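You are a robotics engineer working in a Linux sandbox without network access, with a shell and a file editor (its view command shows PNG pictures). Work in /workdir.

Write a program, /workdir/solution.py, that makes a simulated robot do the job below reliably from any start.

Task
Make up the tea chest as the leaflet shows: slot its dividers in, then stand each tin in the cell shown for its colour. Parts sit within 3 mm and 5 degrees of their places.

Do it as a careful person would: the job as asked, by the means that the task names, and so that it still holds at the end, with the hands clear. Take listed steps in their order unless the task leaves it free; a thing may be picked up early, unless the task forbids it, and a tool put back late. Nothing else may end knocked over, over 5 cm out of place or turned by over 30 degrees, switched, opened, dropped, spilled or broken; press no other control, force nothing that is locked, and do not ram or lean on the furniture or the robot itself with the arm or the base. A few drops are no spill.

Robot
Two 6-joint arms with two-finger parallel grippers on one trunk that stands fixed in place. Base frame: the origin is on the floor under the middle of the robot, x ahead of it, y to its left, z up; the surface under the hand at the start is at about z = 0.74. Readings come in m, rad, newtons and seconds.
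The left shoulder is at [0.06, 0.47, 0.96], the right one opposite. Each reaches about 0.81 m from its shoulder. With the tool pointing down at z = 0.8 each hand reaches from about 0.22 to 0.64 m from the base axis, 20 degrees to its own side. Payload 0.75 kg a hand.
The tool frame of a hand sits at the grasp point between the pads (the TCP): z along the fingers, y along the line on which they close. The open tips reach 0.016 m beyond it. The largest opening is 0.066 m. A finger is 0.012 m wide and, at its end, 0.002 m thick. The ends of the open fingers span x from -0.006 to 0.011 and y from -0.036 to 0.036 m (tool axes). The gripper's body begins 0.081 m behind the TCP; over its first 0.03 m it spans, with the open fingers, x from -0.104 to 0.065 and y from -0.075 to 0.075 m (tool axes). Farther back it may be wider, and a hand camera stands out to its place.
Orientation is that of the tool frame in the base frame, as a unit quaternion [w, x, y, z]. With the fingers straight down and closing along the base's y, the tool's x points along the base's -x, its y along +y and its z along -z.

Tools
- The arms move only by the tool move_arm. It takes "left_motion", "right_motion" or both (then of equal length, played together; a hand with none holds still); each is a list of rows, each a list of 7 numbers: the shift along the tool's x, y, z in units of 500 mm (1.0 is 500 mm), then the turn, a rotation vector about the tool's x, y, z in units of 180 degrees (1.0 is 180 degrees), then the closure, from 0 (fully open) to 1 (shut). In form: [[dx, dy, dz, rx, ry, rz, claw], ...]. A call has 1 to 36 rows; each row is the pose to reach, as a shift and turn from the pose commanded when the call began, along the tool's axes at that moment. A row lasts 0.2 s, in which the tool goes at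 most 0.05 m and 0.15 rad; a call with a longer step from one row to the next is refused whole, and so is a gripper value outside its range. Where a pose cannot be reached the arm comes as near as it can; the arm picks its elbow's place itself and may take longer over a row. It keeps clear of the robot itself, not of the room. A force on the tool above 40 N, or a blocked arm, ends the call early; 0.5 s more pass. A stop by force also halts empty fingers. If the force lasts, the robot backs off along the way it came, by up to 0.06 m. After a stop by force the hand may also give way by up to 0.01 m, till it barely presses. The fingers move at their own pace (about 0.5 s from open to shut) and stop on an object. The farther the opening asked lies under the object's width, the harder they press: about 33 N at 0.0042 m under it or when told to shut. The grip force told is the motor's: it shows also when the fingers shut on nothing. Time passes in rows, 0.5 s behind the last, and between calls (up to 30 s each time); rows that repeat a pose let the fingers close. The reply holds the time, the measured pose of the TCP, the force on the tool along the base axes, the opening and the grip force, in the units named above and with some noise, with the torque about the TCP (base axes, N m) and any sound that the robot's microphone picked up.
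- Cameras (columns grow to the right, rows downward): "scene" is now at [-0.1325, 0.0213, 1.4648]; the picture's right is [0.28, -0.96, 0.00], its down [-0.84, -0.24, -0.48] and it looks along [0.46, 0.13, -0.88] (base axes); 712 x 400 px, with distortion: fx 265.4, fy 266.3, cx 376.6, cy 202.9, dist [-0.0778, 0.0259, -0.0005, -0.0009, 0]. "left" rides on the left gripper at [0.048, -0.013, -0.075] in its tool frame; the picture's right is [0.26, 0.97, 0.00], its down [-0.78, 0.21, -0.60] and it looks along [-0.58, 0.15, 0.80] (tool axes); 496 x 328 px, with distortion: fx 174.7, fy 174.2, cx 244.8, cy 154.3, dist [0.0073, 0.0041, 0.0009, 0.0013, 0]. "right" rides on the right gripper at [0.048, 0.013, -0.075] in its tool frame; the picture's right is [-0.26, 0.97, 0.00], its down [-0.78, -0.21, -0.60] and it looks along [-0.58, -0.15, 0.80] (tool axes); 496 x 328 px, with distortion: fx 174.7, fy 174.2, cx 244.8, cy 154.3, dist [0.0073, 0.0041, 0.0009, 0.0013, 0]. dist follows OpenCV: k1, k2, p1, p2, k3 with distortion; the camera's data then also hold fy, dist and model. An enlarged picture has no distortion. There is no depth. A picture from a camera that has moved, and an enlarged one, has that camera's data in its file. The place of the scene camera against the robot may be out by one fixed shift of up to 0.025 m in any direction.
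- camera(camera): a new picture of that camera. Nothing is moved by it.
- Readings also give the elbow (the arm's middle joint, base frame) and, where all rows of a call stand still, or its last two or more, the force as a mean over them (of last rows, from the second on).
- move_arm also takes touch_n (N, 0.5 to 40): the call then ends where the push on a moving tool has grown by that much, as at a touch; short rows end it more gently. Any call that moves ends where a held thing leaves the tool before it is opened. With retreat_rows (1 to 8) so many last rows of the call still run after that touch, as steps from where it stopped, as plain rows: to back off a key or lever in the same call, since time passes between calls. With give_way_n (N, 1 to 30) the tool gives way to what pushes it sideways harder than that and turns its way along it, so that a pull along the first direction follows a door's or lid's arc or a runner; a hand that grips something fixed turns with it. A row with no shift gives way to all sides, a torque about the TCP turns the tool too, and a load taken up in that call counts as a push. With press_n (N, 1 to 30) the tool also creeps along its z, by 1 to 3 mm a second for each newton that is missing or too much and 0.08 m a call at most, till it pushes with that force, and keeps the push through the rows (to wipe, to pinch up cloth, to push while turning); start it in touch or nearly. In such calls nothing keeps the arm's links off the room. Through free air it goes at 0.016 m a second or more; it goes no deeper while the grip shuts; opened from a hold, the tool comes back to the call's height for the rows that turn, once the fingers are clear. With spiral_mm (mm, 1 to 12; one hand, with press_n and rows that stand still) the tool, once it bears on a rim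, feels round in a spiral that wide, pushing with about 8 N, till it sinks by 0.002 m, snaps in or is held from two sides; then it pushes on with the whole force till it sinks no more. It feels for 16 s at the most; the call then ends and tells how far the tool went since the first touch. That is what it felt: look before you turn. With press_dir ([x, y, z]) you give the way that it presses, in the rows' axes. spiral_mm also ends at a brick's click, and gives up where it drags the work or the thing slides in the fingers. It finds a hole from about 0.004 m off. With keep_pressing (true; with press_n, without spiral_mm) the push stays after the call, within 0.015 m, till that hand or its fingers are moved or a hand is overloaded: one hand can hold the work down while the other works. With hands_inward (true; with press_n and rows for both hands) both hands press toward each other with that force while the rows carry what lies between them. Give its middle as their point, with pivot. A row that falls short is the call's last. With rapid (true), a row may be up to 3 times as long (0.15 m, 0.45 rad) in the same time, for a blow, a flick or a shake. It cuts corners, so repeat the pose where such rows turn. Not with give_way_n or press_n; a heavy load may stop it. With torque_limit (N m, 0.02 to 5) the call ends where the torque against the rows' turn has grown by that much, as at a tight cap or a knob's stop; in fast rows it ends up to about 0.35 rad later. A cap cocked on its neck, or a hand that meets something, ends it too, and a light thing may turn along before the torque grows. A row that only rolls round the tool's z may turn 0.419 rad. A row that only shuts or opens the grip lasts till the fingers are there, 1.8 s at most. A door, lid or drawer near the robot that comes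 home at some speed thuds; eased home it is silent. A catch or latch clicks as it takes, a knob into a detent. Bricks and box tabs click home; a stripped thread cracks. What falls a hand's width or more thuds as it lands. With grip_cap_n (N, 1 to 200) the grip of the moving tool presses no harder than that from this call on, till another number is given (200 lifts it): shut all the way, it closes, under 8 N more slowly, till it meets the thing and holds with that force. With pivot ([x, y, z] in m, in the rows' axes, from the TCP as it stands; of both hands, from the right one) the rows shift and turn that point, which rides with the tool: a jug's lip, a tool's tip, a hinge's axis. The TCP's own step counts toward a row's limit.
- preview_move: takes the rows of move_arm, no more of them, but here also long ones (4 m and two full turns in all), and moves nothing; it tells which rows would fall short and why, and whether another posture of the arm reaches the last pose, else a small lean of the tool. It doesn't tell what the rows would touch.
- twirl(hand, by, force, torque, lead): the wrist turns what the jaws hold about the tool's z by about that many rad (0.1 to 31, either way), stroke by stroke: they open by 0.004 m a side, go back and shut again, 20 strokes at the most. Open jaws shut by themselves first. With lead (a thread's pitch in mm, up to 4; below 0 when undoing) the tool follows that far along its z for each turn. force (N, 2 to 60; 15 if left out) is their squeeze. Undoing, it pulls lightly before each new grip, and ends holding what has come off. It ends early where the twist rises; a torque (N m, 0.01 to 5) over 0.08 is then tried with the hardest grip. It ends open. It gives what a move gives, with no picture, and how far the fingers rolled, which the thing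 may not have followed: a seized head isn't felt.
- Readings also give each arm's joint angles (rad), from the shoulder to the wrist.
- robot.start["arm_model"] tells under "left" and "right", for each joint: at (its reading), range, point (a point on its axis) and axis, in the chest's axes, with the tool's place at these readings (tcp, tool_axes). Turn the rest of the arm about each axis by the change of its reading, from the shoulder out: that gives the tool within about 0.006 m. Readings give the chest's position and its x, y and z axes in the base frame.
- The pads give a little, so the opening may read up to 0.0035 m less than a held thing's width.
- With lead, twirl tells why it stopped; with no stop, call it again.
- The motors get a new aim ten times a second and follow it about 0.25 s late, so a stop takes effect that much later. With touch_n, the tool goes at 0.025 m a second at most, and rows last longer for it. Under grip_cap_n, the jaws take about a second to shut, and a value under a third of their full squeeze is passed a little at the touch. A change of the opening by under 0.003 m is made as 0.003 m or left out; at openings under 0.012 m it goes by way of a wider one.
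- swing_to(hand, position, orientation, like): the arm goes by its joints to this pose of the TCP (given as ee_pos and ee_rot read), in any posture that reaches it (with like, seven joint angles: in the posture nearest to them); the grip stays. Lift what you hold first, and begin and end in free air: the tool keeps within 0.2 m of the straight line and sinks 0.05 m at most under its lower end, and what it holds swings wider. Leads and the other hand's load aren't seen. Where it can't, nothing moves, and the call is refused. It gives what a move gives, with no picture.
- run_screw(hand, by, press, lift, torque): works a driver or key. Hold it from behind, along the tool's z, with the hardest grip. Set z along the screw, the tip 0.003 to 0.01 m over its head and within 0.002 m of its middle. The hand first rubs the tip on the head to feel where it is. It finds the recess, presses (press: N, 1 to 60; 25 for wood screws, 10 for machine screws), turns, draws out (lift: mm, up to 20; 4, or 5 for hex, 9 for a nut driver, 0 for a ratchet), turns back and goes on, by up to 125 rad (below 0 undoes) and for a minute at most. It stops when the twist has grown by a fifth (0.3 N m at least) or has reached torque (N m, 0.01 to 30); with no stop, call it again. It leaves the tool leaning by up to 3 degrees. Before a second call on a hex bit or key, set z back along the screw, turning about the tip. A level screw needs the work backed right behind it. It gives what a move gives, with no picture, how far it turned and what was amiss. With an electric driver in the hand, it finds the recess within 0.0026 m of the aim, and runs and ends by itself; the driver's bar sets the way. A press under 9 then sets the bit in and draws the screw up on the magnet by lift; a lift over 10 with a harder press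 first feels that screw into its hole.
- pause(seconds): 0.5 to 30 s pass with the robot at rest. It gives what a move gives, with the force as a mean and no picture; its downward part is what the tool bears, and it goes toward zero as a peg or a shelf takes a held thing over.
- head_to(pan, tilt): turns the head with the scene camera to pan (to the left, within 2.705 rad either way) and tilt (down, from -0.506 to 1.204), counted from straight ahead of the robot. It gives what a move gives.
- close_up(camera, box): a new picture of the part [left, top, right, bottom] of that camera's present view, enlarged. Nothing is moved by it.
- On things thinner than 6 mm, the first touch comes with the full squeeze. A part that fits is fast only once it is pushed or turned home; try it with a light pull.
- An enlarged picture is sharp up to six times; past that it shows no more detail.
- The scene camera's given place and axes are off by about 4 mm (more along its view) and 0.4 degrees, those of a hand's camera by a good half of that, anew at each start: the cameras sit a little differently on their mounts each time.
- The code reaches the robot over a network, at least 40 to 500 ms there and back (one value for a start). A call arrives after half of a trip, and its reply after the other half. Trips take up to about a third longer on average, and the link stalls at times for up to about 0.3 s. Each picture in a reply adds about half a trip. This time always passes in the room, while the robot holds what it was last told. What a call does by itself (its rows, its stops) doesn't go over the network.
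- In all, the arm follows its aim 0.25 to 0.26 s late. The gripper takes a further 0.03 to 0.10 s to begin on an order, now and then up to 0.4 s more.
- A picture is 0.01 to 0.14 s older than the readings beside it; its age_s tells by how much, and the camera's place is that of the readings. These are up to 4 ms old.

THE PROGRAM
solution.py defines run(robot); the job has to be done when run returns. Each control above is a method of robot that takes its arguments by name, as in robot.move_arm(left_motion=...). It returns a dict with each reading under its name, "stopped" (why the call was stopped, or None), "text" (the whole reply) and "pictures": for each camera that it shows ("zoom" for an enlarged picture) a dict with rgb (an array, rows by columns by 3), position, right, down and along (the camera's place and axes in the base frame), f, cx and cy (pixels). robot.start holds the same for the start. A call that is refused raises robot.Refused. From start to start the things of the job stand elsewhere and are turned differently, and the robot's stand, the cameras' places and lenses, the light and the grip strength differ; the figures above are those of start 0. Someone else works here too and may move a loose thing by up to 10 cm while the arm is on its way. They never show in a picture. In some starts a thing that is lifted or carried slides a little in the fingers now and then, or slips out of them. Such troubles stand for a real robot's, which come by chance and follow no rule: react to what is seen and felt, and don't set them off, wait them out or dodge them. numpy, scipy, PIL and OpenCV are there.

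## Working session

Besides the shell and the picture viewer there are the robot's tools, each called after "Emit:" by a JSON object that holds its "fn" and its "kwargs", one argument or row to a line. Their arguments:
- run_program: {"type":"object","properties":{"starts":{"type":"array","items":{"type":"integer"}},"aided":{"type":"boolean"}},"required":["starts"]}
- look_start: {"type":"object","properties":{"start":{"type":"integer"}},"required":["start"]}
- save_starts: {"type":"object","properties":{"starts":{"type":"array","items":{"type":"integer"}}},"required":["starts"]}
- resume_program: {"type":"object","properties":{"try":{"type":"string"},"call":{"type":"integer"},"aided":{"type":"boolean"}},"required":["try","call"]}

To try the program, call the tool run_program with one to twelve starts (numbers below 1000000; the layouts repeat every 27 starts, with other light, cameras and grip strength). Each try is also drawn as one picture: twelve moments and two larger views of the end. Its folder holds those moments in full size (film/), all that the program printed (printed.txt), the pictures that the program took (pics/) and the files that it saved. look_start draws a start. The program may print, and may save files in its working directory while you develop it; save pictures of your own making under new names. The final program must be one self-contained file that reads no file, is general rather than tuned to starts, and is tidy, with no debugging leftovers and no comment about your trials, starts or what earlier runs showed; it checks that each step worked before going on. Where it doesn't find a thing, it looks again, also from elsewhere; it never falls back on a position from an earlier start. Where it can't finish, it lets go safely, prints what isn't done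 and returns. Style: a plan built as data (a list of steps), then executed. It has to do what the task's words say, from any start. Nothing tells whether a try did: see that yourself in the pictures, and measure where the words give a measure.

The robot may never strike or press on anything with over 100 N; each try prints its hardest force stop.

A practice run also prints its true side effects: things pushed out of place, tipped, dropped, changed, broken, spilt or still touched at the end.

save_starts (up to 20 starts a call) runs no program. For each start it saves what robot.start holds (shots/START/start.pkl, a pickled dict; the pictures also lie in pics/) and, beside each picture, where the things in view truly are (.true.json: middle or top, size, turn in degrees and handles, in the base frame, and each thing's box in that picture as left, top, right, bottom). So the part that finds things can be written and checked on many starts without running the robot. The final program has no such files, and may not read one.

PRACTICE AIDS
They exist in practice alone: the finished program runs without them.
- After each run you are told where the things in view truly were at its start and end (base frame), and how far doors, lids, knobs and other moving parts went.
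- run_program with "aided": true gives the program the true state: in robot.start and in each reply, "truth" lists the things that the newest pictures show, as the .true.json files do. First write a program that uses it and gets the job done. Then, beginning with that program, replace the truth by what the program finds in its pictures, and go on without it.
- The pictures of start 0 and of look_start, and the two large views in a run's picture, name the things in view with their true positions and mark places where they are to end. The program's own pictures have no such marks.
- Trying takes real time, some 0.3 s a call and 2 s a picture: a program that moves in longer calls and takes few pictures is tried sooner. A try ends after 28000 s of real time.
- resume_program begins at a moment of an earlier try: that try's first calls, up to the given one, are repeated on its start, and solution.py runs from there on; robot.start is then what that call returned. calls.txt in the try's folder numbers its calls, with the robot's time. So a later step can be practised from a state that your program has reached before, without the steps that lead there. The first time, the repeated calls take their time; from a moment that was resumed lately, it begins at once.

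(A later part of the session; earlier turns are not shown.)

```bash
cd /workdir && cat src/h_job.py src/i_steps.py
```

```text
# ---------------------------------------------------------------- the work of the hands

class Job(Lookout):
    """The things that can be done on the table."""

    # ------------------------------------------------------------ taking and carrying

    def bring(self, arm, pose):
        """Carries the held part to above a pose."""
        self.go(arm, arm.within_reach(carried(SHAPES[arm.held], pose) @ arm.hold.inv()))

    def hover(self, shape, leg):
        """Brings the open hand to where it is to close in from."""
        arm, goal = leg.arm, leg.source @ leg.hold.inv()
        lowest = max(TABLE + CARRY, leg.source(shape.hull)[:, 2].max() + 0.025)
        rise = max(0.055, lowest - goal(hand_points(WIDEST))[:, 2].min())
        arm.claw = 0.0
        self.go(arm, arm.within_reach(goal.shifted(leg.back * rise / leg.back[2])))

    def close_on(self, name, part, leg):
        """Brings the fingers round a part and shuts them."""
        arm, shape, goal = leg.arm, SHAPES[name], part @ leg.hold.inv()
        arm.follow(goal.shifted(leg.back * 0.02), goal.shifted(leg.back * 0.006), pace=0.005)
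        arm.follow(goal, pace=0.003, free=leg.back[2] == 1)
        if np.linalg.norm(arm.tool.p - goal.p) > 0.007:
            raise Trouble(f"the fingers did not get round the {name}")
        arm.grip(0.0)
        arm.held, arm.width, arm.source = name, span(shape, leg.hold), part
        arm.hold = leg.hold if shape is CHEST else squared(shape, arm.tool.inv() @ part)
        arm.check_grip()

    def grasp(self, name, leg, hands=()):
        """Closes in on a part, looking at it twice on the way, and grips it."""
        arm, shape = leg.arm, SHAPES[name]
        self.loose[name] = Body(shape, leg.source)
        view, blur = arm.look(), anywhere(arm.tool.p, 1.2 * MM, 0.3 * DEG)
        if name in self.racked():
            self.sight_stand(view, blur)
        goal = self.sight_loose(view, name, blur, 0.33, hands) @ leg.hold.inv()
        proud = min(((leg.source(shape.hull) - goal(PAD)) @ leg.back).max(), 0.028)
        arm.grip(leg.opening)
        arm.follow(*[goal.shifted(leg.back * gap) for gap in (0.045, proud + 0.012)], pace=0.008)
        self.close_on(name, self.sight_loose(arm.look(), name, blur / 2, 0.33, hands), leg)
        del self.loose[name]

    def take(self, name, leg):
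        """Grips a part, and lifts it unless it only has to be set right."""
        self.misses[name] += 1
        self.hover(SHAPES[name], leg)
        self.grasp(name, leg)
        self.misses[name] = 0
        if not self.under_way(leg.arm):
            self.lift(leg.arm)

    def hand_over(self, giver, offer, leg):
        """Passes the held part to the other hand in the air."""
        name, taker = giver.held, leg.arm
        giver.rise(max(MEETING[2] - giver.tool.p[2], 0.01))
        giver.travel(offer @ giver.hold.inv())
        self.check_hold(giver)
        leg = leg._replace(source=giver.tool @ giver.hold @ offer.inv() @ leg.source)
        goal, taker.claw = leg.source @ leg.hold.inv(), 0.0
        taker.travel(goal.shifted(leg.back * 0.12))
        taker.follow(goal.shifted(leg.back * 0.065))
        try:
            self.grasp(name, leg, [giver.hand])
        finally:
            self.loose.pop(name, None)
            spare = giver if taker.held else taker
            spare.held = None
            spare.grip(WIDEST if spare is taker else giver.width + HANDLING[SHAPES[name]].play)
            spare.back_off(0.08)
        giver.park()
        self.check_hold(taker)

    def under_way(self, arm):
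        return begun(SHAPES[arm.held], (self.chest @ self.places[arm.held]).inv() @ arm.tool @ arm.hold)

    def lift(self, arm):
        """Lifts the part a little to try the hold, and then to where it passes over everything."""
        name, taken, source = arm.held, arm.hold, arm.source
        arm.rise(0.02, pace=0.004, free=False)
        self.check_hold(arm)
        part, slid = arm.tool @ arm.hold, np.linalg.norm(arm.hold.inv()(PAD) - taken.inv()(PAD))
        if slid > 0.006 or taken.gap(arm.hold)[1] > 7 * DEG and source.tilt < 3 * DEG:
            self.release_at(arm, part.shifted(Z * (source.p - part.p)))
            raise Trouble(f"the {name} slid in the fingers")
        arm.rise(carried(SHAPES[name], part).p[2] - part.p[2])

    def let_go(self, arm):
        arm.grip(arm.width + HANDLING[SHAPES[arm.held]].play)
        arm.held = None
        arm.rise(0.025, pace=0.005, free=False)
        arm.rise(0.03)

    def release_at(self, arm, pose):
        """Lowers the held part till it stands at a pose, and leaves it there."""
        arm.follow(pose.shifted(-Z * MM) @ arm.hold.inv(), pace=0.002, free=False)
        self.loose[arm.held] = Body(SHAPES[arm.held], pose)
        self.let_go(arm)

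    def set_down(self, arm, spot):
        self.bring(arm, spot)
        self.check_hold(arm)
        arm.follow(spot.shifted(Z * 0.014) @ arm.hold.inv())
        self.release_at(arm, spot)

    def put_aside(self, arm):
        """Stands the held part on a clear spot of the table or, where its hold forbids that, lays it back."""
        shape, obstacles = SHAPES[arm.held], self.everything()
        waist = np.linspace(-X, X, 12) * shape.hull[:, 0].max() + Z * 0.025
        for spot in free_spots([arm], arm.tool.p, obstacles, count=12):
            spins = [spin for spin in ALL_ROUND if clearance(spun(spot, spin)(waist), obstacles) > 0.012]
            pose = stance(arm, shape, spot, arm.hold, obstacles, margin=0.5, spins=spins)[1]
            if pose:
                return self.set_down(arm, pose)
        if arm.source(shape.hull)[:, 2].min() > TABLE + CARRY:
            raise Trouble(f"there is no room to put the {arm.held} down")
        self.set_down(arm, arm.source)

    def shift_chest(self):
        """Draws the chest along the table to where the places still empty can be reached; tells whether it did."""
        tasks = []
        for name in self.missing():
            hands = [arm for arm in self.arms if name not in self.racked() or
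                     hardship([arm], SHAPES[name], Pose(), [self.loose[name].pose])[0] < 4]
            tasks.append((hands or self.arms, SHAPES[name], self.places[name]))
        if all(hardship(*task, [self.chest])[0] < (7 if isinstance(task[1], Tin) else 4) for task in tasks):
            return False
        leg = chest_shift(self.arms, self.chest, tasks, self.inside(self.chest), self.others())
        if leg:
            arm = leg.arm
            self.hover(CHEST, leg)
            doubt = np.vstack([anywhere(arm.tool.p, 1.2 * MM, 0.3 * DEG), along_table(self.chest.p, MM, 0.3 * DEG)])
            chest = self.sight_chest(arm.look(), self.chest, doubt).pose
            arm.grip(leg.opening)
            try:
                self.close_on("chest", chest, leg)
                arm.follow(leg.target @ self.chest.inv() @ arm.tool, pace=0.004, free=False)
                self.chest = leg.target
            finally:
                arm.held, arm.width = "chest", WALL
                self.let_go(arm)
            self.survey()
        return bool(leg)

    def fetch(self, name):
        """Picks a part up, by way of a stop on the table where no arm reaches both it and its place."""
        for attempt in range(4):
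            self.survey()
            self.locate(name)
            if name in self.fitted:
                return None
            shape, source = self.loose[name]
            free = [arm for arm in self.arms if not arm.held]
            errand = (free, shape, source, self.chest @ self.places[name], self.everything(name))
            leg = Leg(np.inf)
            if source.tilt < 8 * DEG:
                leg = first_leg(*errand)
                if attempt == 0 and leg.cost > 14 and self.shift_chest():
                    continue
            if not leg.arm:
                leg = rescue_leg(*errand)
            if not leg.arm:
                break
            self.take(name, leg)
            if leg.target.p[2] > TABLE + FLOOR / 2:
                return leg.arm
            self.set_down(leg.arm, leg.target)
        raise Trouble(f"no arm has a clear way to bring the {name} to its place")

    # ------------------------------------------------------------ putting in

    def post_watcher(self, arm, place):
        """Brings the free hand to where its camera sees the side of the part that is to go in there."""
        watcher, point = self.partner(arm), place.p + Z * 0.04
        busy = cKDTree(np.vstack([(pose @ arm.hold.inv())(hand_points(WIDEST)) for pose in (place, carried(SHAPES[arm.held], place))]))
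        toward, options = np.sign(point[1] - watcher.chain.shoulder[1]), []
        for heading, slant, distance in product(np.arange(30, 151, 15) * DEG, (62 * DEG, 52 * DEG), (0.28, 0.34, 0.42)):
            pose = watcher.facing(point, toward * heading, slant, distance)
            cost, points = watcher.strain(pose), pose(hand_points(WIDEST))
            if np.isfinite(cost) and clearance(points, self.everything(), 0.03) > 0.025 and busy.query(points)[0].min() > 0.06:
                edge_on = abs(hand_axes(toward * heading)[:, 0] @ place.R[:, 0])
                options.append((cost + 5 * edge_on ** 2 + 10 * distance - 3 * slant, pose))
        if options:
            watcher.claw = 0.0
            watcher.travel(min(options, key=lambda option: option[0])[1])

    def press_home(self, arm, home):
        """Pushes the part straight down from where it is; tells whether it got to its seat."""
        for share in (0.3, 0.4, 0.6, 1.0):
            goal = Pose(arm.tool.p + Z * share * (home.p[2] - MM - arm.tool.p[2]), home.R)
            arm.follow(goal, pace=0.003, free=False)
            if arm.tool.p[2] - goal.p[2] > 0.0045:
                return False
        return True

    def slot(self, arm, place):
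        """Lowers one end of the divider into its groove, then the other, and pushes it home."""
        length, end = SHAPES[arm.held].length, np.sign(arm.hold.inv()(PAD)[0])
        corner, rise = X * end * length / 2, np.sqrt(length * 0.6 * MM)
        aside, askew, push, swept, stuck = np.zeros(3), 0.0, 2.3 * MM, False, 0

        def tool(depth, gap, tilt=rise / length):
            """The near corner that deep in its groove, that far from the groove's back, the far one raised."""
            shift = X * end * (0.5 * MM - gap - max(depth, 0) * tilt) + Z * (BOARD_H - depth)
            return seat @ Pose().turned(Y * end * tilt + Z * askew, corner).shifted(shift) @ arm.hold.inv()

        self.post_watcher(arm, self.chest @ place)
        for number in range(18):
            seat = self.observe(arm, place, loose=number == 0)
            near, far = (seat.inv() @ arm.tool @ arm.hold)([corner, -corner])
            near_depth, far_depth = BOARD_H - near[2], BOARD_H - far[2]
            if min(near_depth, far_depth) > BOARD_H - 2 * MM:
                return
            if stuck > 3:
                break
            if near_depth < -0.025:
                arm.follow(tool(-0.015, 1.5 * MM))
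            elif stuck % 2 and min(near_depth, far_depth) < 0.016:
                arm.rise(max(near_depth, far_depth) + 0.014, pace=0.003, free=False)
                aside, askew, push, swept, stuck = np.zeros(3), 0.0, 2.3 * MM, False, stuck + 1
            elif near_depth < 1.8 * MM or abs(near[1]) > 1.3 * MM and near_depth < 0.008:
                if near_depth > -0.003:
                    aside[:2] -= 0.6 * (near - corner + X * end * MM)[:2]
                    arm.follow(tool(-0.012, 1.5 * MM), pace=0.004, free=False)
                for depth, free in ((-0.003, True), (0.004, False)):
                    arm.follow(tool(depth, 1.5 * MM).shifted(seat.R @ aside), pace=0.002, free=free)
            elif far_depth < 1.8 * MM:
                on_rim, steep = far_depth > -MM, near_depth - far_depth > 1.6 * rise
                if on_rim and abs(far[0]) < length / 2 + 0.8 * MM and not swept and not steep:
                    for share in (0.7, 1.6):
                        askew = share * end * np.copysign(max(abs(far[1]), MM), far[1]) / length
                        arm.follow(tool(rise + 0.0045, -push), pace=0.001, free=False)
                    askew, swept = askew / 4, True
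                    continue
                if on_rim:
                    push, swept = min(push + 0.7 * MM, 4.5 * MM), False
                    arm.follow(tool(0.0055, 0), pace=0.003, free=False)
                arm.follow(tool(0.005, -push), tool(rise + 0.0045, -push), pace=0.001, free=False)
            else:
                askew = 0.0
                arm.follow(tool(0.7 * max(near_depth, far_depth) + 0.3 * min(near_depth, far_depth), 0.5 * MM, 0),
                           pace=0.002, free=False)
                stuck += not self.press_home(arm, tool(BOARD_H, 0.5 * MM, 0))
        raise Trouble(f"the {arm.held} does not go in")

    def lower(self, arm, place):
        """Lowers the tin into its cell; where it meets an edge, lifts it, looks and tries a little aside."""
        def tool(height):
            return seat.shifted(Z * height + aside) @ arm.hold.inv()

        for aside in np.array([(0, 0, 0), (0, 0, 0), (1, 1, 0), (-1, -1, 0), (1, -1, 0), (-1, 1, 0), (0, 0, 0)]) * MM:
            seat = self.observe(arm, place, loose=True)
            height = (seat.inv() @ arm.tool @ arm.hold).p[2]
            if height < 0.008:
                return self.centre(arm, seat)
            arm.follow(tool(np.clip(height, BOARD_H + 0.011, BOARD_H + 0.03)), tool(BOARD_H + 0.011), pace=0.007)
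            arm.follow(tool(BOARD_H + 0.004), pace=0.003)
            arm.follow(tool(BOARD_H - 0.007), pace=0.002, free=False)
            if arm.tool.p[2] - tool(BOARD_H - 0.007).p[2] > 0.0035 or not self.press_home(arm, tool(0.005)):
                arm.rise(tool(BOARD_H + 0.015).p[2] - arm.tool.p[2], pace=0.005, free=False)
                if self.partner(arm).resting:
                    self.post_watcher(arm, seat)
        raise Trouble(f"the {arm.held} does not go in")

    def centre(self, arm, seat):
        """Stands the tin on the floor of its cell, again and again till it is in the middle."""
        aside = np.zeros(3)
        for near_enough in np.linspace(0.7, 1.4, 8) * MM:
            for height in (0.005, -0.5 * MM):
                arm.follow(seat.shifted(aside + Z * height) @ arm.hold.inv(), pace=0.002, free=False)
            miss = ((arm.tool @ arm.hold)(Tin.centre) - seat(Tin.centre)) * [1, 1, 0]
            if np.linalg.norm(miss) < near_enough:
                return
            aside = 0.8 * aside - 0.5 * miss

    def confirm(self, arm, name):
        """Checks with the hand's camera that the part sits in its place."""
        arm.grip(WIDEST)
        view, part = arm.look(), Body(SHAPES[name], self.chest @ self.places[name])
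        chest = self.sight_chest(view, self.chest, anywhere(arm.tool.p, 1.5 * MM, 0.3 * DEG), [part]).pose
        if not seated(part.shape, self.sight_placed(view, name, chest), slack=MM):
            raise Trouble(f"the {name} is not seated")
        self.fitted[name] = Body(part.shape, self.places[name])

    def line_up(self, arm, place):
        """Brings the held part to above its place, by way of the other hand if need be; gives the arm and the pose."""
        name, shape, obstacles = arm.held, SHAPES[arm.held], self.everything()
        for _ in range(3):
            target = stance(arm, shape, place, arm.hold, obstacles, margin=0.2)[1]
            if target:
                self.bring(arm, target)
                return arm, target
            offer, leg = meeting(arm, self.partner(arm), shape, arm.hold, place, obstacles)
            if not leg.arm or leg.arm.held:
                break
            self.hand_over(arm, offer, leg)
            arm = leg.arm
        self.put_aside(arm)
        raise Trouble(f"the {name} cannot go in as it was held")

    def put_in(self, name):
        arm = next((arm for arm in self.arms if arm.held == name), None) or self.fetch(name)
        if name in self.fitted:
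            return
        place = self.chest @ self.places[name]
        if self.under_way(arm):
            spin = (place.inv() @ arm.tool @ arm.hold).yaw
            target = spun(place, np.pi * round(spin / np.pi) if name in DIVIDERS else spin)
        else:
            arm, target = self.line_up(arm, place)
        (self.slot if name in DIVIDERS else self.lower)(arm, self.chest.inv() @ target)
        self.let_go(arm)
        self.confirm(arm, name)

    # ------------------------------------------------------------ when something has gone wrong

    def lift_hands(self):
        for arm in self.arms:
            if not arm.resting:
                with suppress(Trouble):
                    arm.check_grip()
                if arm.held and self.under_way(arm) and (arm.tool @ arm.hold).p[2] < TABLE + FLOOR + 0.006:
                    self.let_go(arm)
                if not arm.held and arm.claw == 1:
                    arm.grip(min(arm.opening + 0.012, WIDEST))
                arm.rise(max(0.002, TABLE + CARRY + TIN_H - arm.tool.p[2]), pace=0.006, free=False)

    def recover(self):
        """Gets the hands clear and, if one still holds a part, looks at the table afresh."""
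        self.lift_hands()
        if any(arm.held for arm in self.arms):
            self.survey()

    def stand_down(self):
        """Leaves both hands empty and out of the way."""
        self.recover()
        for arm in self.arms:
            if arm.held:
                self.put_aside(arm)
            arm.park()
# ---------------------------------------------------------------- the plan

# Where a step is needed, the steps after it have to wait for it.
Step = namedtuple("Step", "title action arguments needed")
TRIES, ROUNDS = 5, 3

PREPARATION = [Step("find the chest", Job.take_bearings, (), True),
               Step("read the leaflet", Job.read_leaflet, (), True),
               Step("find the dividers and the tins", Job.survey, (), True),
               Step("bring the chest within reach", Job.shift_chest, (), False)]
STAND_DOWN = Step("take the hands away", Job.stand_down, (), False)


def slotting(job):
    """The leaflet's steps for the dividers that are not in yet, the long one first."""
    return [Step(f"slot in the {name}", Job.put_in, (name,), True) for name in DIVIDERS if name not in job.fitted]


def filling(job):
    """The leaflet's steps for the tins that are not in yet, those with the cells hardest to reach first."""
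    tins = [name for name in TIN_NAMES if name not in job.fitted]
    if set(tins) <= set(job.places):
        tins.sort(key=lambda name: -hardship(job.arms, SHAPES[name], job.places[name], [job.chest])[0])
    return [Step(f"stand the {name} in its cell", Job.put_in, (name,), False) for name in tins]


STAGES = [(slotting, Step("look the dividers over", Job.inspect, (DIVIDERS,), False)),
          (filling, Step("look the tins over", Job.inspect, (TIN_NAMES,), False))]


def attempt(job, step):
    """Does a step, trying it again after trouble; tells whether it worked."""
    for number in range(TRIES):
        try:
            if number:
                job.recover()
            step.action(job, *step.arguments)
            return True
        except (Trouble, job.robot.Refused) as trouble:
            job.reasons[step.title] = str(trouble)
    if step is not STAND_DOWN:
        attempt(job, STAND_DOWN)
    return False


def carry_out(job, steps):
    """Does the steps in turn, up to a needed one that fails; gives the steps that are left."""
    for number, step in enumerate(steps):
        if not attempt(job, step) and step.needed:
            return steps[number:]
    return []


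def run(robot):
    job = Job(robot)
    left = carry_out(job, PREPARATION)
    for steps, check in STAGES:
        for _ in range(ROUNDS):
            if steps(job) and not left:
                carry_out(job, steps(job) + [check])
        left += steps(job)
    if not attempt(job, STAND_DOWN):
        left.append(STAND_DOWN)
    for step in left:
        print(f"Not done: {step.title} ({job.reasons.get(step.title, 'it has to wait for an earlier step')}).")
```

```bash
cd /workdir && cat src/a_head.py src/f_plan.py
```

```text
"""Make up the tea chest: slot the dividers in, then stand each tin in its cell."""
from collections import Counter, namedtuple
from contextlib import suppress
from functools import cached_property
from itertools import product

import cv2
import numpy as np
from numpy.lib.stride_tricks import sliding_window_view
from scipy.ndimage import gaussian_filter, gaussian_filter1d
from scipy.optimize import least_squares, linear_sum_assignment
from scipy.spatial import cKDTree
from scipy.spatial.transform import Rotation

MM = 0.001
DEG = np.pi / 180
X, Y, Z = np.eye(3)

# The parts. A part's origin is the middle of its underside; the chest's label faces its -y.
TABLE = 0.74
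CHEST_L, CHEST_W, RIM, FLOOR = 0.224, 0.118, 0.0467, 0.0067
WALL, GROOVE_DEPTH, GROOVE_W, PITCH = 0.008, 0.003, 0.0048, 0.053
LONG_L, SHORT_L, BOARD_T, BOARD_H = 0.213, 0.107, 0.004, 0.040
STAND_SLOTS, STAND_FLOOR, STAND_H = (0.054, 0.018, -0.018, -0.054), 0.006, 0.018
TIN_R, LID_RING = 0.0226, 0.01925
TIN_SEAM, TIN_BAND, TIN_BRIM, TIN_H = 0.0013, 0.054, 0.0652, 0.066

# Colours of top faces, as they look beside a table top of neutral grey.
GREY, BAMBOO, WALNUT, SLATE = (1.0, 1.0, 1.0), (1.15, 0.93, 0.64), (0.62, 0.45, 0.34), (0.49, 0.49, 0.53)
GOLD, SILVER, LIGHT_INK, DARK_INK = (1.2, 0.95, 0.5), (1.1, 1.1, 1.15), (1.5, 1.5, 1.5), (0.4, 0.35, 0.3)
TIN_COLOURS = {
    "black": (0.38, 0.38, 0.38), "blue": (0.50, 0.65, 1.04), "cream": (1.38, 1.31, 1.18),
    "green": (0.56, 0.88, 0.64), "orange": (1.44, 0.84, 0.53), "purple": (0.85, 0.62, 1.05),
    "red": (1.10, 0.54, 0.51), "yellow": (1.35, 1.10, 0.33),
}

# The hand, in its tool frame. Sections through a finger: z, least and most x, least and most y beyond the pad.
WIDEST = 0.066
PAD = np.array([3.5, 0, 12]) * MM
FINGER = np.array([
    (16, -1.3, 8.4, 0.1, 2.2), (-20, -13.9, 15.8, 3.5, 17.2), (-36, -23, 21, 3, 23), (-43, -28, 27, 3, 24),
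    (-49, -30, 29, 3, 24), (-55, -27, 27, 3, 24), (-59, -22, 22, 3, 24), (-72, -22, 22, 3, 24),
]) * MM
HAND_BOXES = np.array([
    (-32, 32, -75, 75, -105, -72), (33, 66, -28, 28, -90, -60),
    (-104, -20, -25, 25, -135, -81), (-35, 35, -35, 35, -230, -105),
]) * MM


class Trouble(Exception):
    """A step did not come off as planned."""


# ---------------------------------------------------------------- geometry

def turn(vector):
    return cv2.Rodrigues(np.array(vector, float))[0]


def turn_vector(matrix):
    return Rotation.from_matrix(matrix).as_rotvec()


def unit(v):
    return v / (np.linalg.norm(v, axis=-1, keepdims=True) + 1e-12)


def wrap(angle, period=2 * np.pi):
    return (angle + period / 2) % period - period / 2


class Pose:
    """A rigid transform; a @ b composes two, a(points) maps points."""

    def __init__(self, p=(0, 0, 0), R=None):
        self.p = np.array(p, float)
        self.R = np.eye(3) if R is None else np.array(R, float)

    def __matmul__(self, other):
        return Pose(self(other.p), self.R @ other.R)

    def __call__(self, points):
        return np.asarray(points, float) @ self.R.T + self.p

    def inv(self):
        return Pose(-self.p @ self.R, self.R.T)

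    def shifted(self, by):
        return Pose(self.p + by, self.R)

    def turned(self, vector, about=None):
        about = self.p if about is None else about
        R = turn(vector)
        return Pose(about + R @ (self.p - about), R @ self.R)

    def towards(self, other, share):
        step = turn_vector(other.R @ self.R.T)
        return Pose(self.p + share * (other.p - self.p), turn(share * step) @ self.R)

    def gap(self, other):
        """Distance and angle to another pose."""
        return np.linalg.norm(other.p - self.p), np.linalg.norm(turn_vector(other.R @ self.R.T))

    @property
    def yaw(self):
        return np.arctan2(self.R[1, 0], self.R[0, 0])

    @property
    def tilt(self):
        return np.arccos(np.clip(self.R[2, 2], -1, 1))


def on_table(x, y, yaw=0.0, height=0.0):
    return Pose((x, y, TABLE + height), turn(Z * yaw))


def spun(pose, angle):
    return pose @ Pose(R=turn(Z * angle))


def hand_axes(heading, lean=0.0):
    """Fingers down, camera looking along heading, tips leaning that way by lean."""
    return turn(Z * heading) @ turn(-Y * lean) @ np.diag([-1.0, 1.0, -1.0])


# ---------------------------------------------------------------- choosing grasps

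Hold = namedtuple("Hold", "pose cost")

# An arm's way with a part; it closes in with the fingers that far open, from the side that back points to.
Leg = namedtuple("Leg", "cost arm hold source target opening back", defaults=[None] * 6)

# The holds in which a part is put in, those that only get it up from where it fell, those for a hand that has to
# pass it on; the turns about its z that leave it alike, and how much the fingers open to let it go.
Handling = namedtuple("Handling", "holds makeshifts passing spins play")

LEANS = np.array([0, 10, 20, 29, 37, 46]) * DEG
ALL_ROUND = np.arange(24) * 15 * DEG
CARRY = FLOOR + TIN_H + 0.024
MEETING = np.array([0.35, 0, TABLE + 0.23])
ATTITUDES = Rotation.from_quat(np.random.default_rng(0).normal(size=(4000, 4))).as_matrix()


def hold_with(point, axes, cost):
    """A part's pose in the tool frame, with the pads at that point of it and the tool's axes as given."""
    return Hold(Pose(point - axes @ PAD, axes).inv(), cost)


def hold_at(point, lean, cost=0.0, heading=0.0):
    return hold_with(np.array(point), hand_axes(heading, lean), cost + (lean / (20 * DEG)) ** 2)


def divider_handling(shape, offsets):
    holds = [hold_at((x, 0, BOARD_H - 0.014), lean, cost) for x, cost in offsets for lean in LEANS[:5]]
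    end, spots = shape.length / 2 - 0.012, [-0.082, -0.034, -0.022, 0.022, 0.034, 0.082]
    spots = [x for x in spots if abs(x) < end]
    borders = [((x, 0, z), inward) for x in spots for z, inward in ((BOARD_H - 0.012, 0), (0.012, np.pi))]
    borders += [((-side * end, 0, BOARD_H / 2), side * np.pi / 2) for side in (-1, 1)]
    by_faces = [hold_with(np.array(point), hand_axes(0, inward + lean), 1 + 2 * lean ** 2)
                for point, inward in borders for lean in np.arange(-2, 3) * 25 * DEG]
    by_edges = [hold_with(np.array([x, depth, BOARD_H / 2]), turn(X * np.pi / 2) @ hand_axes(heading, lean),
                          cost + 10 * abs(x) + 12 * lean ** 2)
                for x in spots for depth, cost in ((0.004, 1), (-MM, 2)) for heading in (0, np.pi)
                for lean in np.arange(-3, 4) * 12 * DEG]
    passing = [hold for hold in by_faces if hold.pose.inv()(PAD)[2] < 0.6 * BOARD_H]
    return Handling(holds, by_faces + by_edges, passing, (0, np.pi), 0.012)


def chest_handling():
    x, y, z = (CHEST_L - WALL) / 2, (CHEST_W - WALL) / 2, RIM - 0.011
    walls = [((k * PITCH, side * y, z), 0, abs(k) / 2) for k in (-1.5, -0.5, 0.5, 1.5) for side in (-1, 1)]
    walls += [((side * x, k * PITCH, z), np.pi / 2, 1) for k in (-0.5, 0.5) for side in (-1, 1)]
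    holds = [hold_at(point, lean, cost, heading + back)
             for point, heading, cost in walls for back in (0, np.pi) for lean in LEANS[:3]]
    return Handling(holds, [], [], (0,), 0.015)


def tin_handling():
    holds = [hold_at((min(0.012 * np.tan(lean) - 0.5 * MM, 0.006), 0, TIN_H - depth), lean, cost)
             for depth, cost in ((0.017, 0), (0.0125, 0.7)) for lean in LEANS]
    makeshifts = [hold_with(np.array([0.004 * np.sin(lean), 0, height]), hand_axes(0, lean), 1 + cost)
                  for height, cost in ((0.016, 0), (0.028, 0.3), (0.05, 1)) for lean in wrap(ALL_ROUND)
                  if abs(lean) > 80 * DEG or height > 0.02 and abs(lean) > 40 * DEG]
    return Handling(holds, makeshifts, holds, ALL_ROUND, 0.009)


HANDLING = {LONG: divider_handling(LONG, [(-0.015, 0), (0.015, 0), (-0.035, 0.7), (0.035, 0.7)]),
            SHORT: divider_handling(SHORT, [(-0.022, 0), (0.024, 0.2), (-0.031, 0.7), (0.036, 0.7)]),
            CHEST: chest_handling(), **dict.fromkeys(TINS.values(), tin_handling())}


def span(shape, hold):
    """How far apart the fingers stand on a part that is held so."""
    return WALL + MM if shape is CHEST else np.ptp(shape.hull[:, np.abs(hold.R[1]).argmax()])


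def carried(shape, pose):
    """The pose of a part lifted to where it passes over everything."""
    return pose.shifted(Z * max(TABLE + CARRY - pose(shape.hull)[:, 2].min(), 0))


def stance(arm, shape, pose, hold, obstacles, opening=None, margin=1.0, spins=None):
    """The easiest of a part's like poses for the arm to hold it in, with its cost."""
    best, points = (np.inf, None), hand_points(opening or span(shape, hold) + HANDLING[shape].play)
    options = [spun(pose, spin) for spin in (HANDLING[shape].spins if spins is None else spins)]
    for option in sorted(options, key=lambda option: arm.chain.stretch(option @ hold.inv())):
        low, high = option @ hold.inv(), carried(shape, option) @ hold.inv()
        cost = arm.strain(high, margin) if abs(low.R[2, 1]) < 0.2 and low.R[2, 2] < -0.55 else np.inf
        if cost < best[0] and np.isfinite(arm.strain(low, margin)):
            room = min(clearance(tool(points), obstacles) for tool in (low, high)) + 0.003 * (1 - margin)
            if room > MM and cost + 4 * MM / room < best[0]:
                best = cost + 4 * MM / room, option
    return best


def best_leg(arms, shape, source, target, obstacles, contents=()):
    """The easiest way for one arm to take an upright part, with its contents, from source to target."""
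    handling, best = HANDLING[shape], Leg(np.inf)
    in_cell = isinstance(shape, Tin) and FLOOR / 2 < source.p[2] - TABLE < RIM - 0.01
    opening = min(span(shape, handling.holds[0].pose) + (handling.play if in_cell else 0.021), WIDEST)
    for hold in sorted(handling.holds, key=lambda hold: hold.cost):
        if contents and clearance((source @ hold.pose.inv())(hand_points(opening)), contents) < 0.003:
            continue
        for arm in arms:
            if hold.cost < best.cost:
                taking, start = stance(arm, shape, source, hold.pose, obstacles, opening)
                if hold.cost + taking < best.cost:
                    leaving, end = stance(arm, shape, target, hold.pose, obstacles)
                    if hold.cost + taking + leaving < best.cost:
                        best = Leg(hold.cost + taking + leaving, arm, hold.pose, start, end, opening, Z)
    return best


def head_on_room(tool, opening, obstacles):
    """The least room that the hand has while it closes in along its fingers."""
    points = hand_points(opening)
    return min(clearance(tool(points - Z * back), obstacles) for back in (0.004, 0.02, 0.045, 0.08))


def meeting(giver, taker, shape, hold, target, obstacles):
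    """The pose in which one hand best holds a part up for the other, and that one's leg from there."""
    handling, part = HANDLING[shape], Pose(MEETING)
    opening = min(span(shape, handling.holds[0].pose) + 0.021, WIDEST)
    giving, pairs = [Body(hand_shape(span(shape, hold) + handling.play), part @ hold.inv())], []
    holds = [Hold(pose, cost + stance(taker, shape, target, pose, obstacles)[0]) for pose, cost in handling.holds]
    for own, cost in [hold for hold in holds if hold.cost < 12] or [(pose, cost + 5) for pose, cost in handling.passing]:
        rooms = [(head_on_room(spun(part, spin) @ own.inv(), opening, giving), spin) for spin in handling.spins]
        pairs += [(cost + 0.04 / room, own, spin) for room, spin in rooms if room > 0.007]
    best = None, Leg(np.inf)
    for cost, own, spin in sorted(pairs, key=lambda pair: pair[0])[:10]:
        tools = {giver: hold.inv(), taker: spun(Pose(), spin) @ own.inv()}
        astray = sum(np.linalg.norm(ATTITUDES @ (tool(arm.chain.wrist) - shape.centre)
                                    - [-0.03, 0.25 * arm.chain.shoulder[1], 0.15], axis=1) ** 2 for arm, tool in tools.items())
        for k in np.argsort(astray)[:12]:
            offer = Pose(MEETING - ATTITUDES[k] @ shape.centre, ATTITUDES[k])
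            total = cost + 50 * astray[k] + sum(arm.strain(offer @ tool @ Pose(-Z * back)) / 2
                                                for arm, tool in tools.items() for back in (0, 0.1))
            if total < best[1].cost:
                best = offer, Leg(total, taker, own, spun(offer, spin), target, opening, -(offer @ tools[taker]).R[:, 2])
    return best


def rescue_leg(arms, shape, source, target, obstacles):
    """The easiest way to get a part up from however it lies, in a hold from which it can go on."""
    handling, options = HANDLING[shape], []
    for hold, spin in product(handling.holds + handling.makeshifts, handling.spins):
        part = spun(source, spin)
        tool, opening = part @ hold.pose.inv(), span(shape, hold.pose) + 0.013
        if tool.R[2, 2] < -np.cos(52 * DEG) and tool(hand_points(opening))[:, 2].min() > TABLE - 0.003:
            room = head_on_room(tool, opening, obstacles)
            for arm in arms if room > MM else ():
                cost = max(arm.strain(pose) for pose in (tool, tool @ Pose(-Z * 0.07), tool.shifted(Z * 0.07)))
                cost += hold.cost + 4 * MM / room + 4 * tool.R[2, 1] ** 2
                options.append(Leg(cost, arm, hold.pose, part, target, opening, -tool.R[:, 2]))
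    best, tried = Leg(np.inf), set()
    for leg in sorted(options, key=lambda leg: leg.cost):
        if leg.cost + 3 < best.cost and (leg.arm, leg.hold) not in tried and len(tried) < 30:
            tried.add((leg.arm, leg.hold))
            onward = stance(leg.arm, shape, target, leg.hold, obstacles)[0]
            if onward == np.inf and isinstance(shape, Tin) and any(leg.hold is hold.pose for hold in handling.holds):
                onward = 8.0
            for taker in arms:
                if onward == np.inf and taker is not leg.arm:
                    onward = meeting(leg.arm, taker, shape, leg.hold, target, obstacles)[1].cost
            best = min(best, leg._replace(cost=leg.cost + onward / 3), key=lambda leg: leg.cost)
    return best


def free_spots(arms, near, obstacles, count=3):
    """Clear places on the table that these arms reach with ease."""
    spots = GRID[40:170:5, 60:380:5].reshape(-1, 3)
    room = np.min([shape.distance(pose.inv()(spots + Z * height))
                   for shape, pose in obstacles for height in (0.015, 0.06)], axis=0)
    far = np.max([np.linalg.norm((spots - arm.chain.shoulder)[:, :2], axis=1) for arm in arms], axis=0)
    cost = np.maximum(far, 0.5) + 0.15 * np.linalg.norm(spots - near, axis=1) - 0.7 * np.minimum(room, 0.075)
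    chosen = []
    for k in np.argsort(cost):
        if room[k] > TIN_R + 0.02 and all(np.linalg.norm(spots[k] - spot.p) > 0.06 for spot in chosen):
            chosen.append(Pose(spots[k]))
        if len(chosen) == count:
            break
    return chosen


def first_leg(arms, shape, source, target, obstacles):
    """The way straight to the target or, where that is too hard, the way to a stop on the table."""
    best = best_leg(arms, shape, source, target, obstacles)
    if best.cost > 5.5 and isinstance(shape, Tin):
        for first in arms:
            for second in arms:
                for spot in free_spots((first, second), target.p, obstacles):
                    leg = best_leg([first], shape, source, spot, obstacles)
                    if leg.cost + 2 < best.cost:
                        total = leg.cost + 2 + best_leg([second], shape, spot, target, obstacles).cost
                        best = leg._replace(cost=total) if total < best.cost else best
    return best


def hardship(arms, shape, place, chests):
    """For each pose of the chest, how hard the place in it is to reach."""
    handling = HANDLING[shape]
    spins = (np.arange(4) * 90 + [[30], [45], [60]]).ravel() * DEG if isinstance(shape, Tin) else handling.spins
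    raised = place.shifted(Z * (CARRY - place.p[2]))
    wrists = np.array([(spun(raised, spin) @ hold.pose.inv())(arms[0].chain.wrist)
                       for hold in handling.holds for spin in spins])
    costs = np.repeat([hold.cost for hold in handling.holds], len(spins))
    shoulders = np.array([[chest.inv()(arm.chain.shoulder) for arm in arms] for chest in chests])
    stretch = np.linalg.norm(shoulders[:, :, None] - wrists, axis=3)
    return (costs + reach_cost(stretch)).min((1, 2))


def chest_shift(arms, chest, tasks, contents, obstacles):
    """A short way to draw the chest to where all tasks (arms, shape, place) are within easy reach."""
    steps = np.arange(-8, 9) * 0.014
    moves = np.stack(np.meshgrid(steps, steps, np.arange(-6, 7) * 8 * DEG), -1).reshape(-1, 3)
    chests = [chest.turned(Z * angle).shifted((dx, dy, 0)) for dx, dy, angle in moves]
    far, angle = np.hypot(moves[:, 0], moves[:, 1]), np.abs(moves[:, 2])
    cost = far / 0.015 + angle / (12 * DEG) + 10 * ((far > 0.045) | (angle > 25 * DEG))
    for hands, shape, place in tasks:
        hard = hardship(hands, shape, place, chests)
        cost += 0.2 * hard + 3 * np.maximum(hard - (4 if isinstance(shape, Tin) else 2), 0)
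    staying = cost[len(cost) // 2]
    shell = np.vstack([box_points(np.array([-CHEST_L, CHEST_L, -CHEST_W, CHEST_W, z, z]) / 2, 0.008) for z in (0.03, 0.08)])
    room = min(0.012, clearance(chest(shell), obstacles) - MM)
    for k in np.argsort(cost)[:600]:
        way = [chest.towards(chests[k], share) for share in np.linspace(0.15, 1, 7)]
        if cost[k] < staying and all(clearance(pose(shell), obstacles) > room for pose in way):
            leg = best_leg(arms, CHEST, chest, chests[k], obstacles, contents)
            if leg.arm and all(clearance((pose @ leg.hold.inv())(hand_points(WALL)), obstacles) > 0.004 for pose in way):
                return leg
    return None
```

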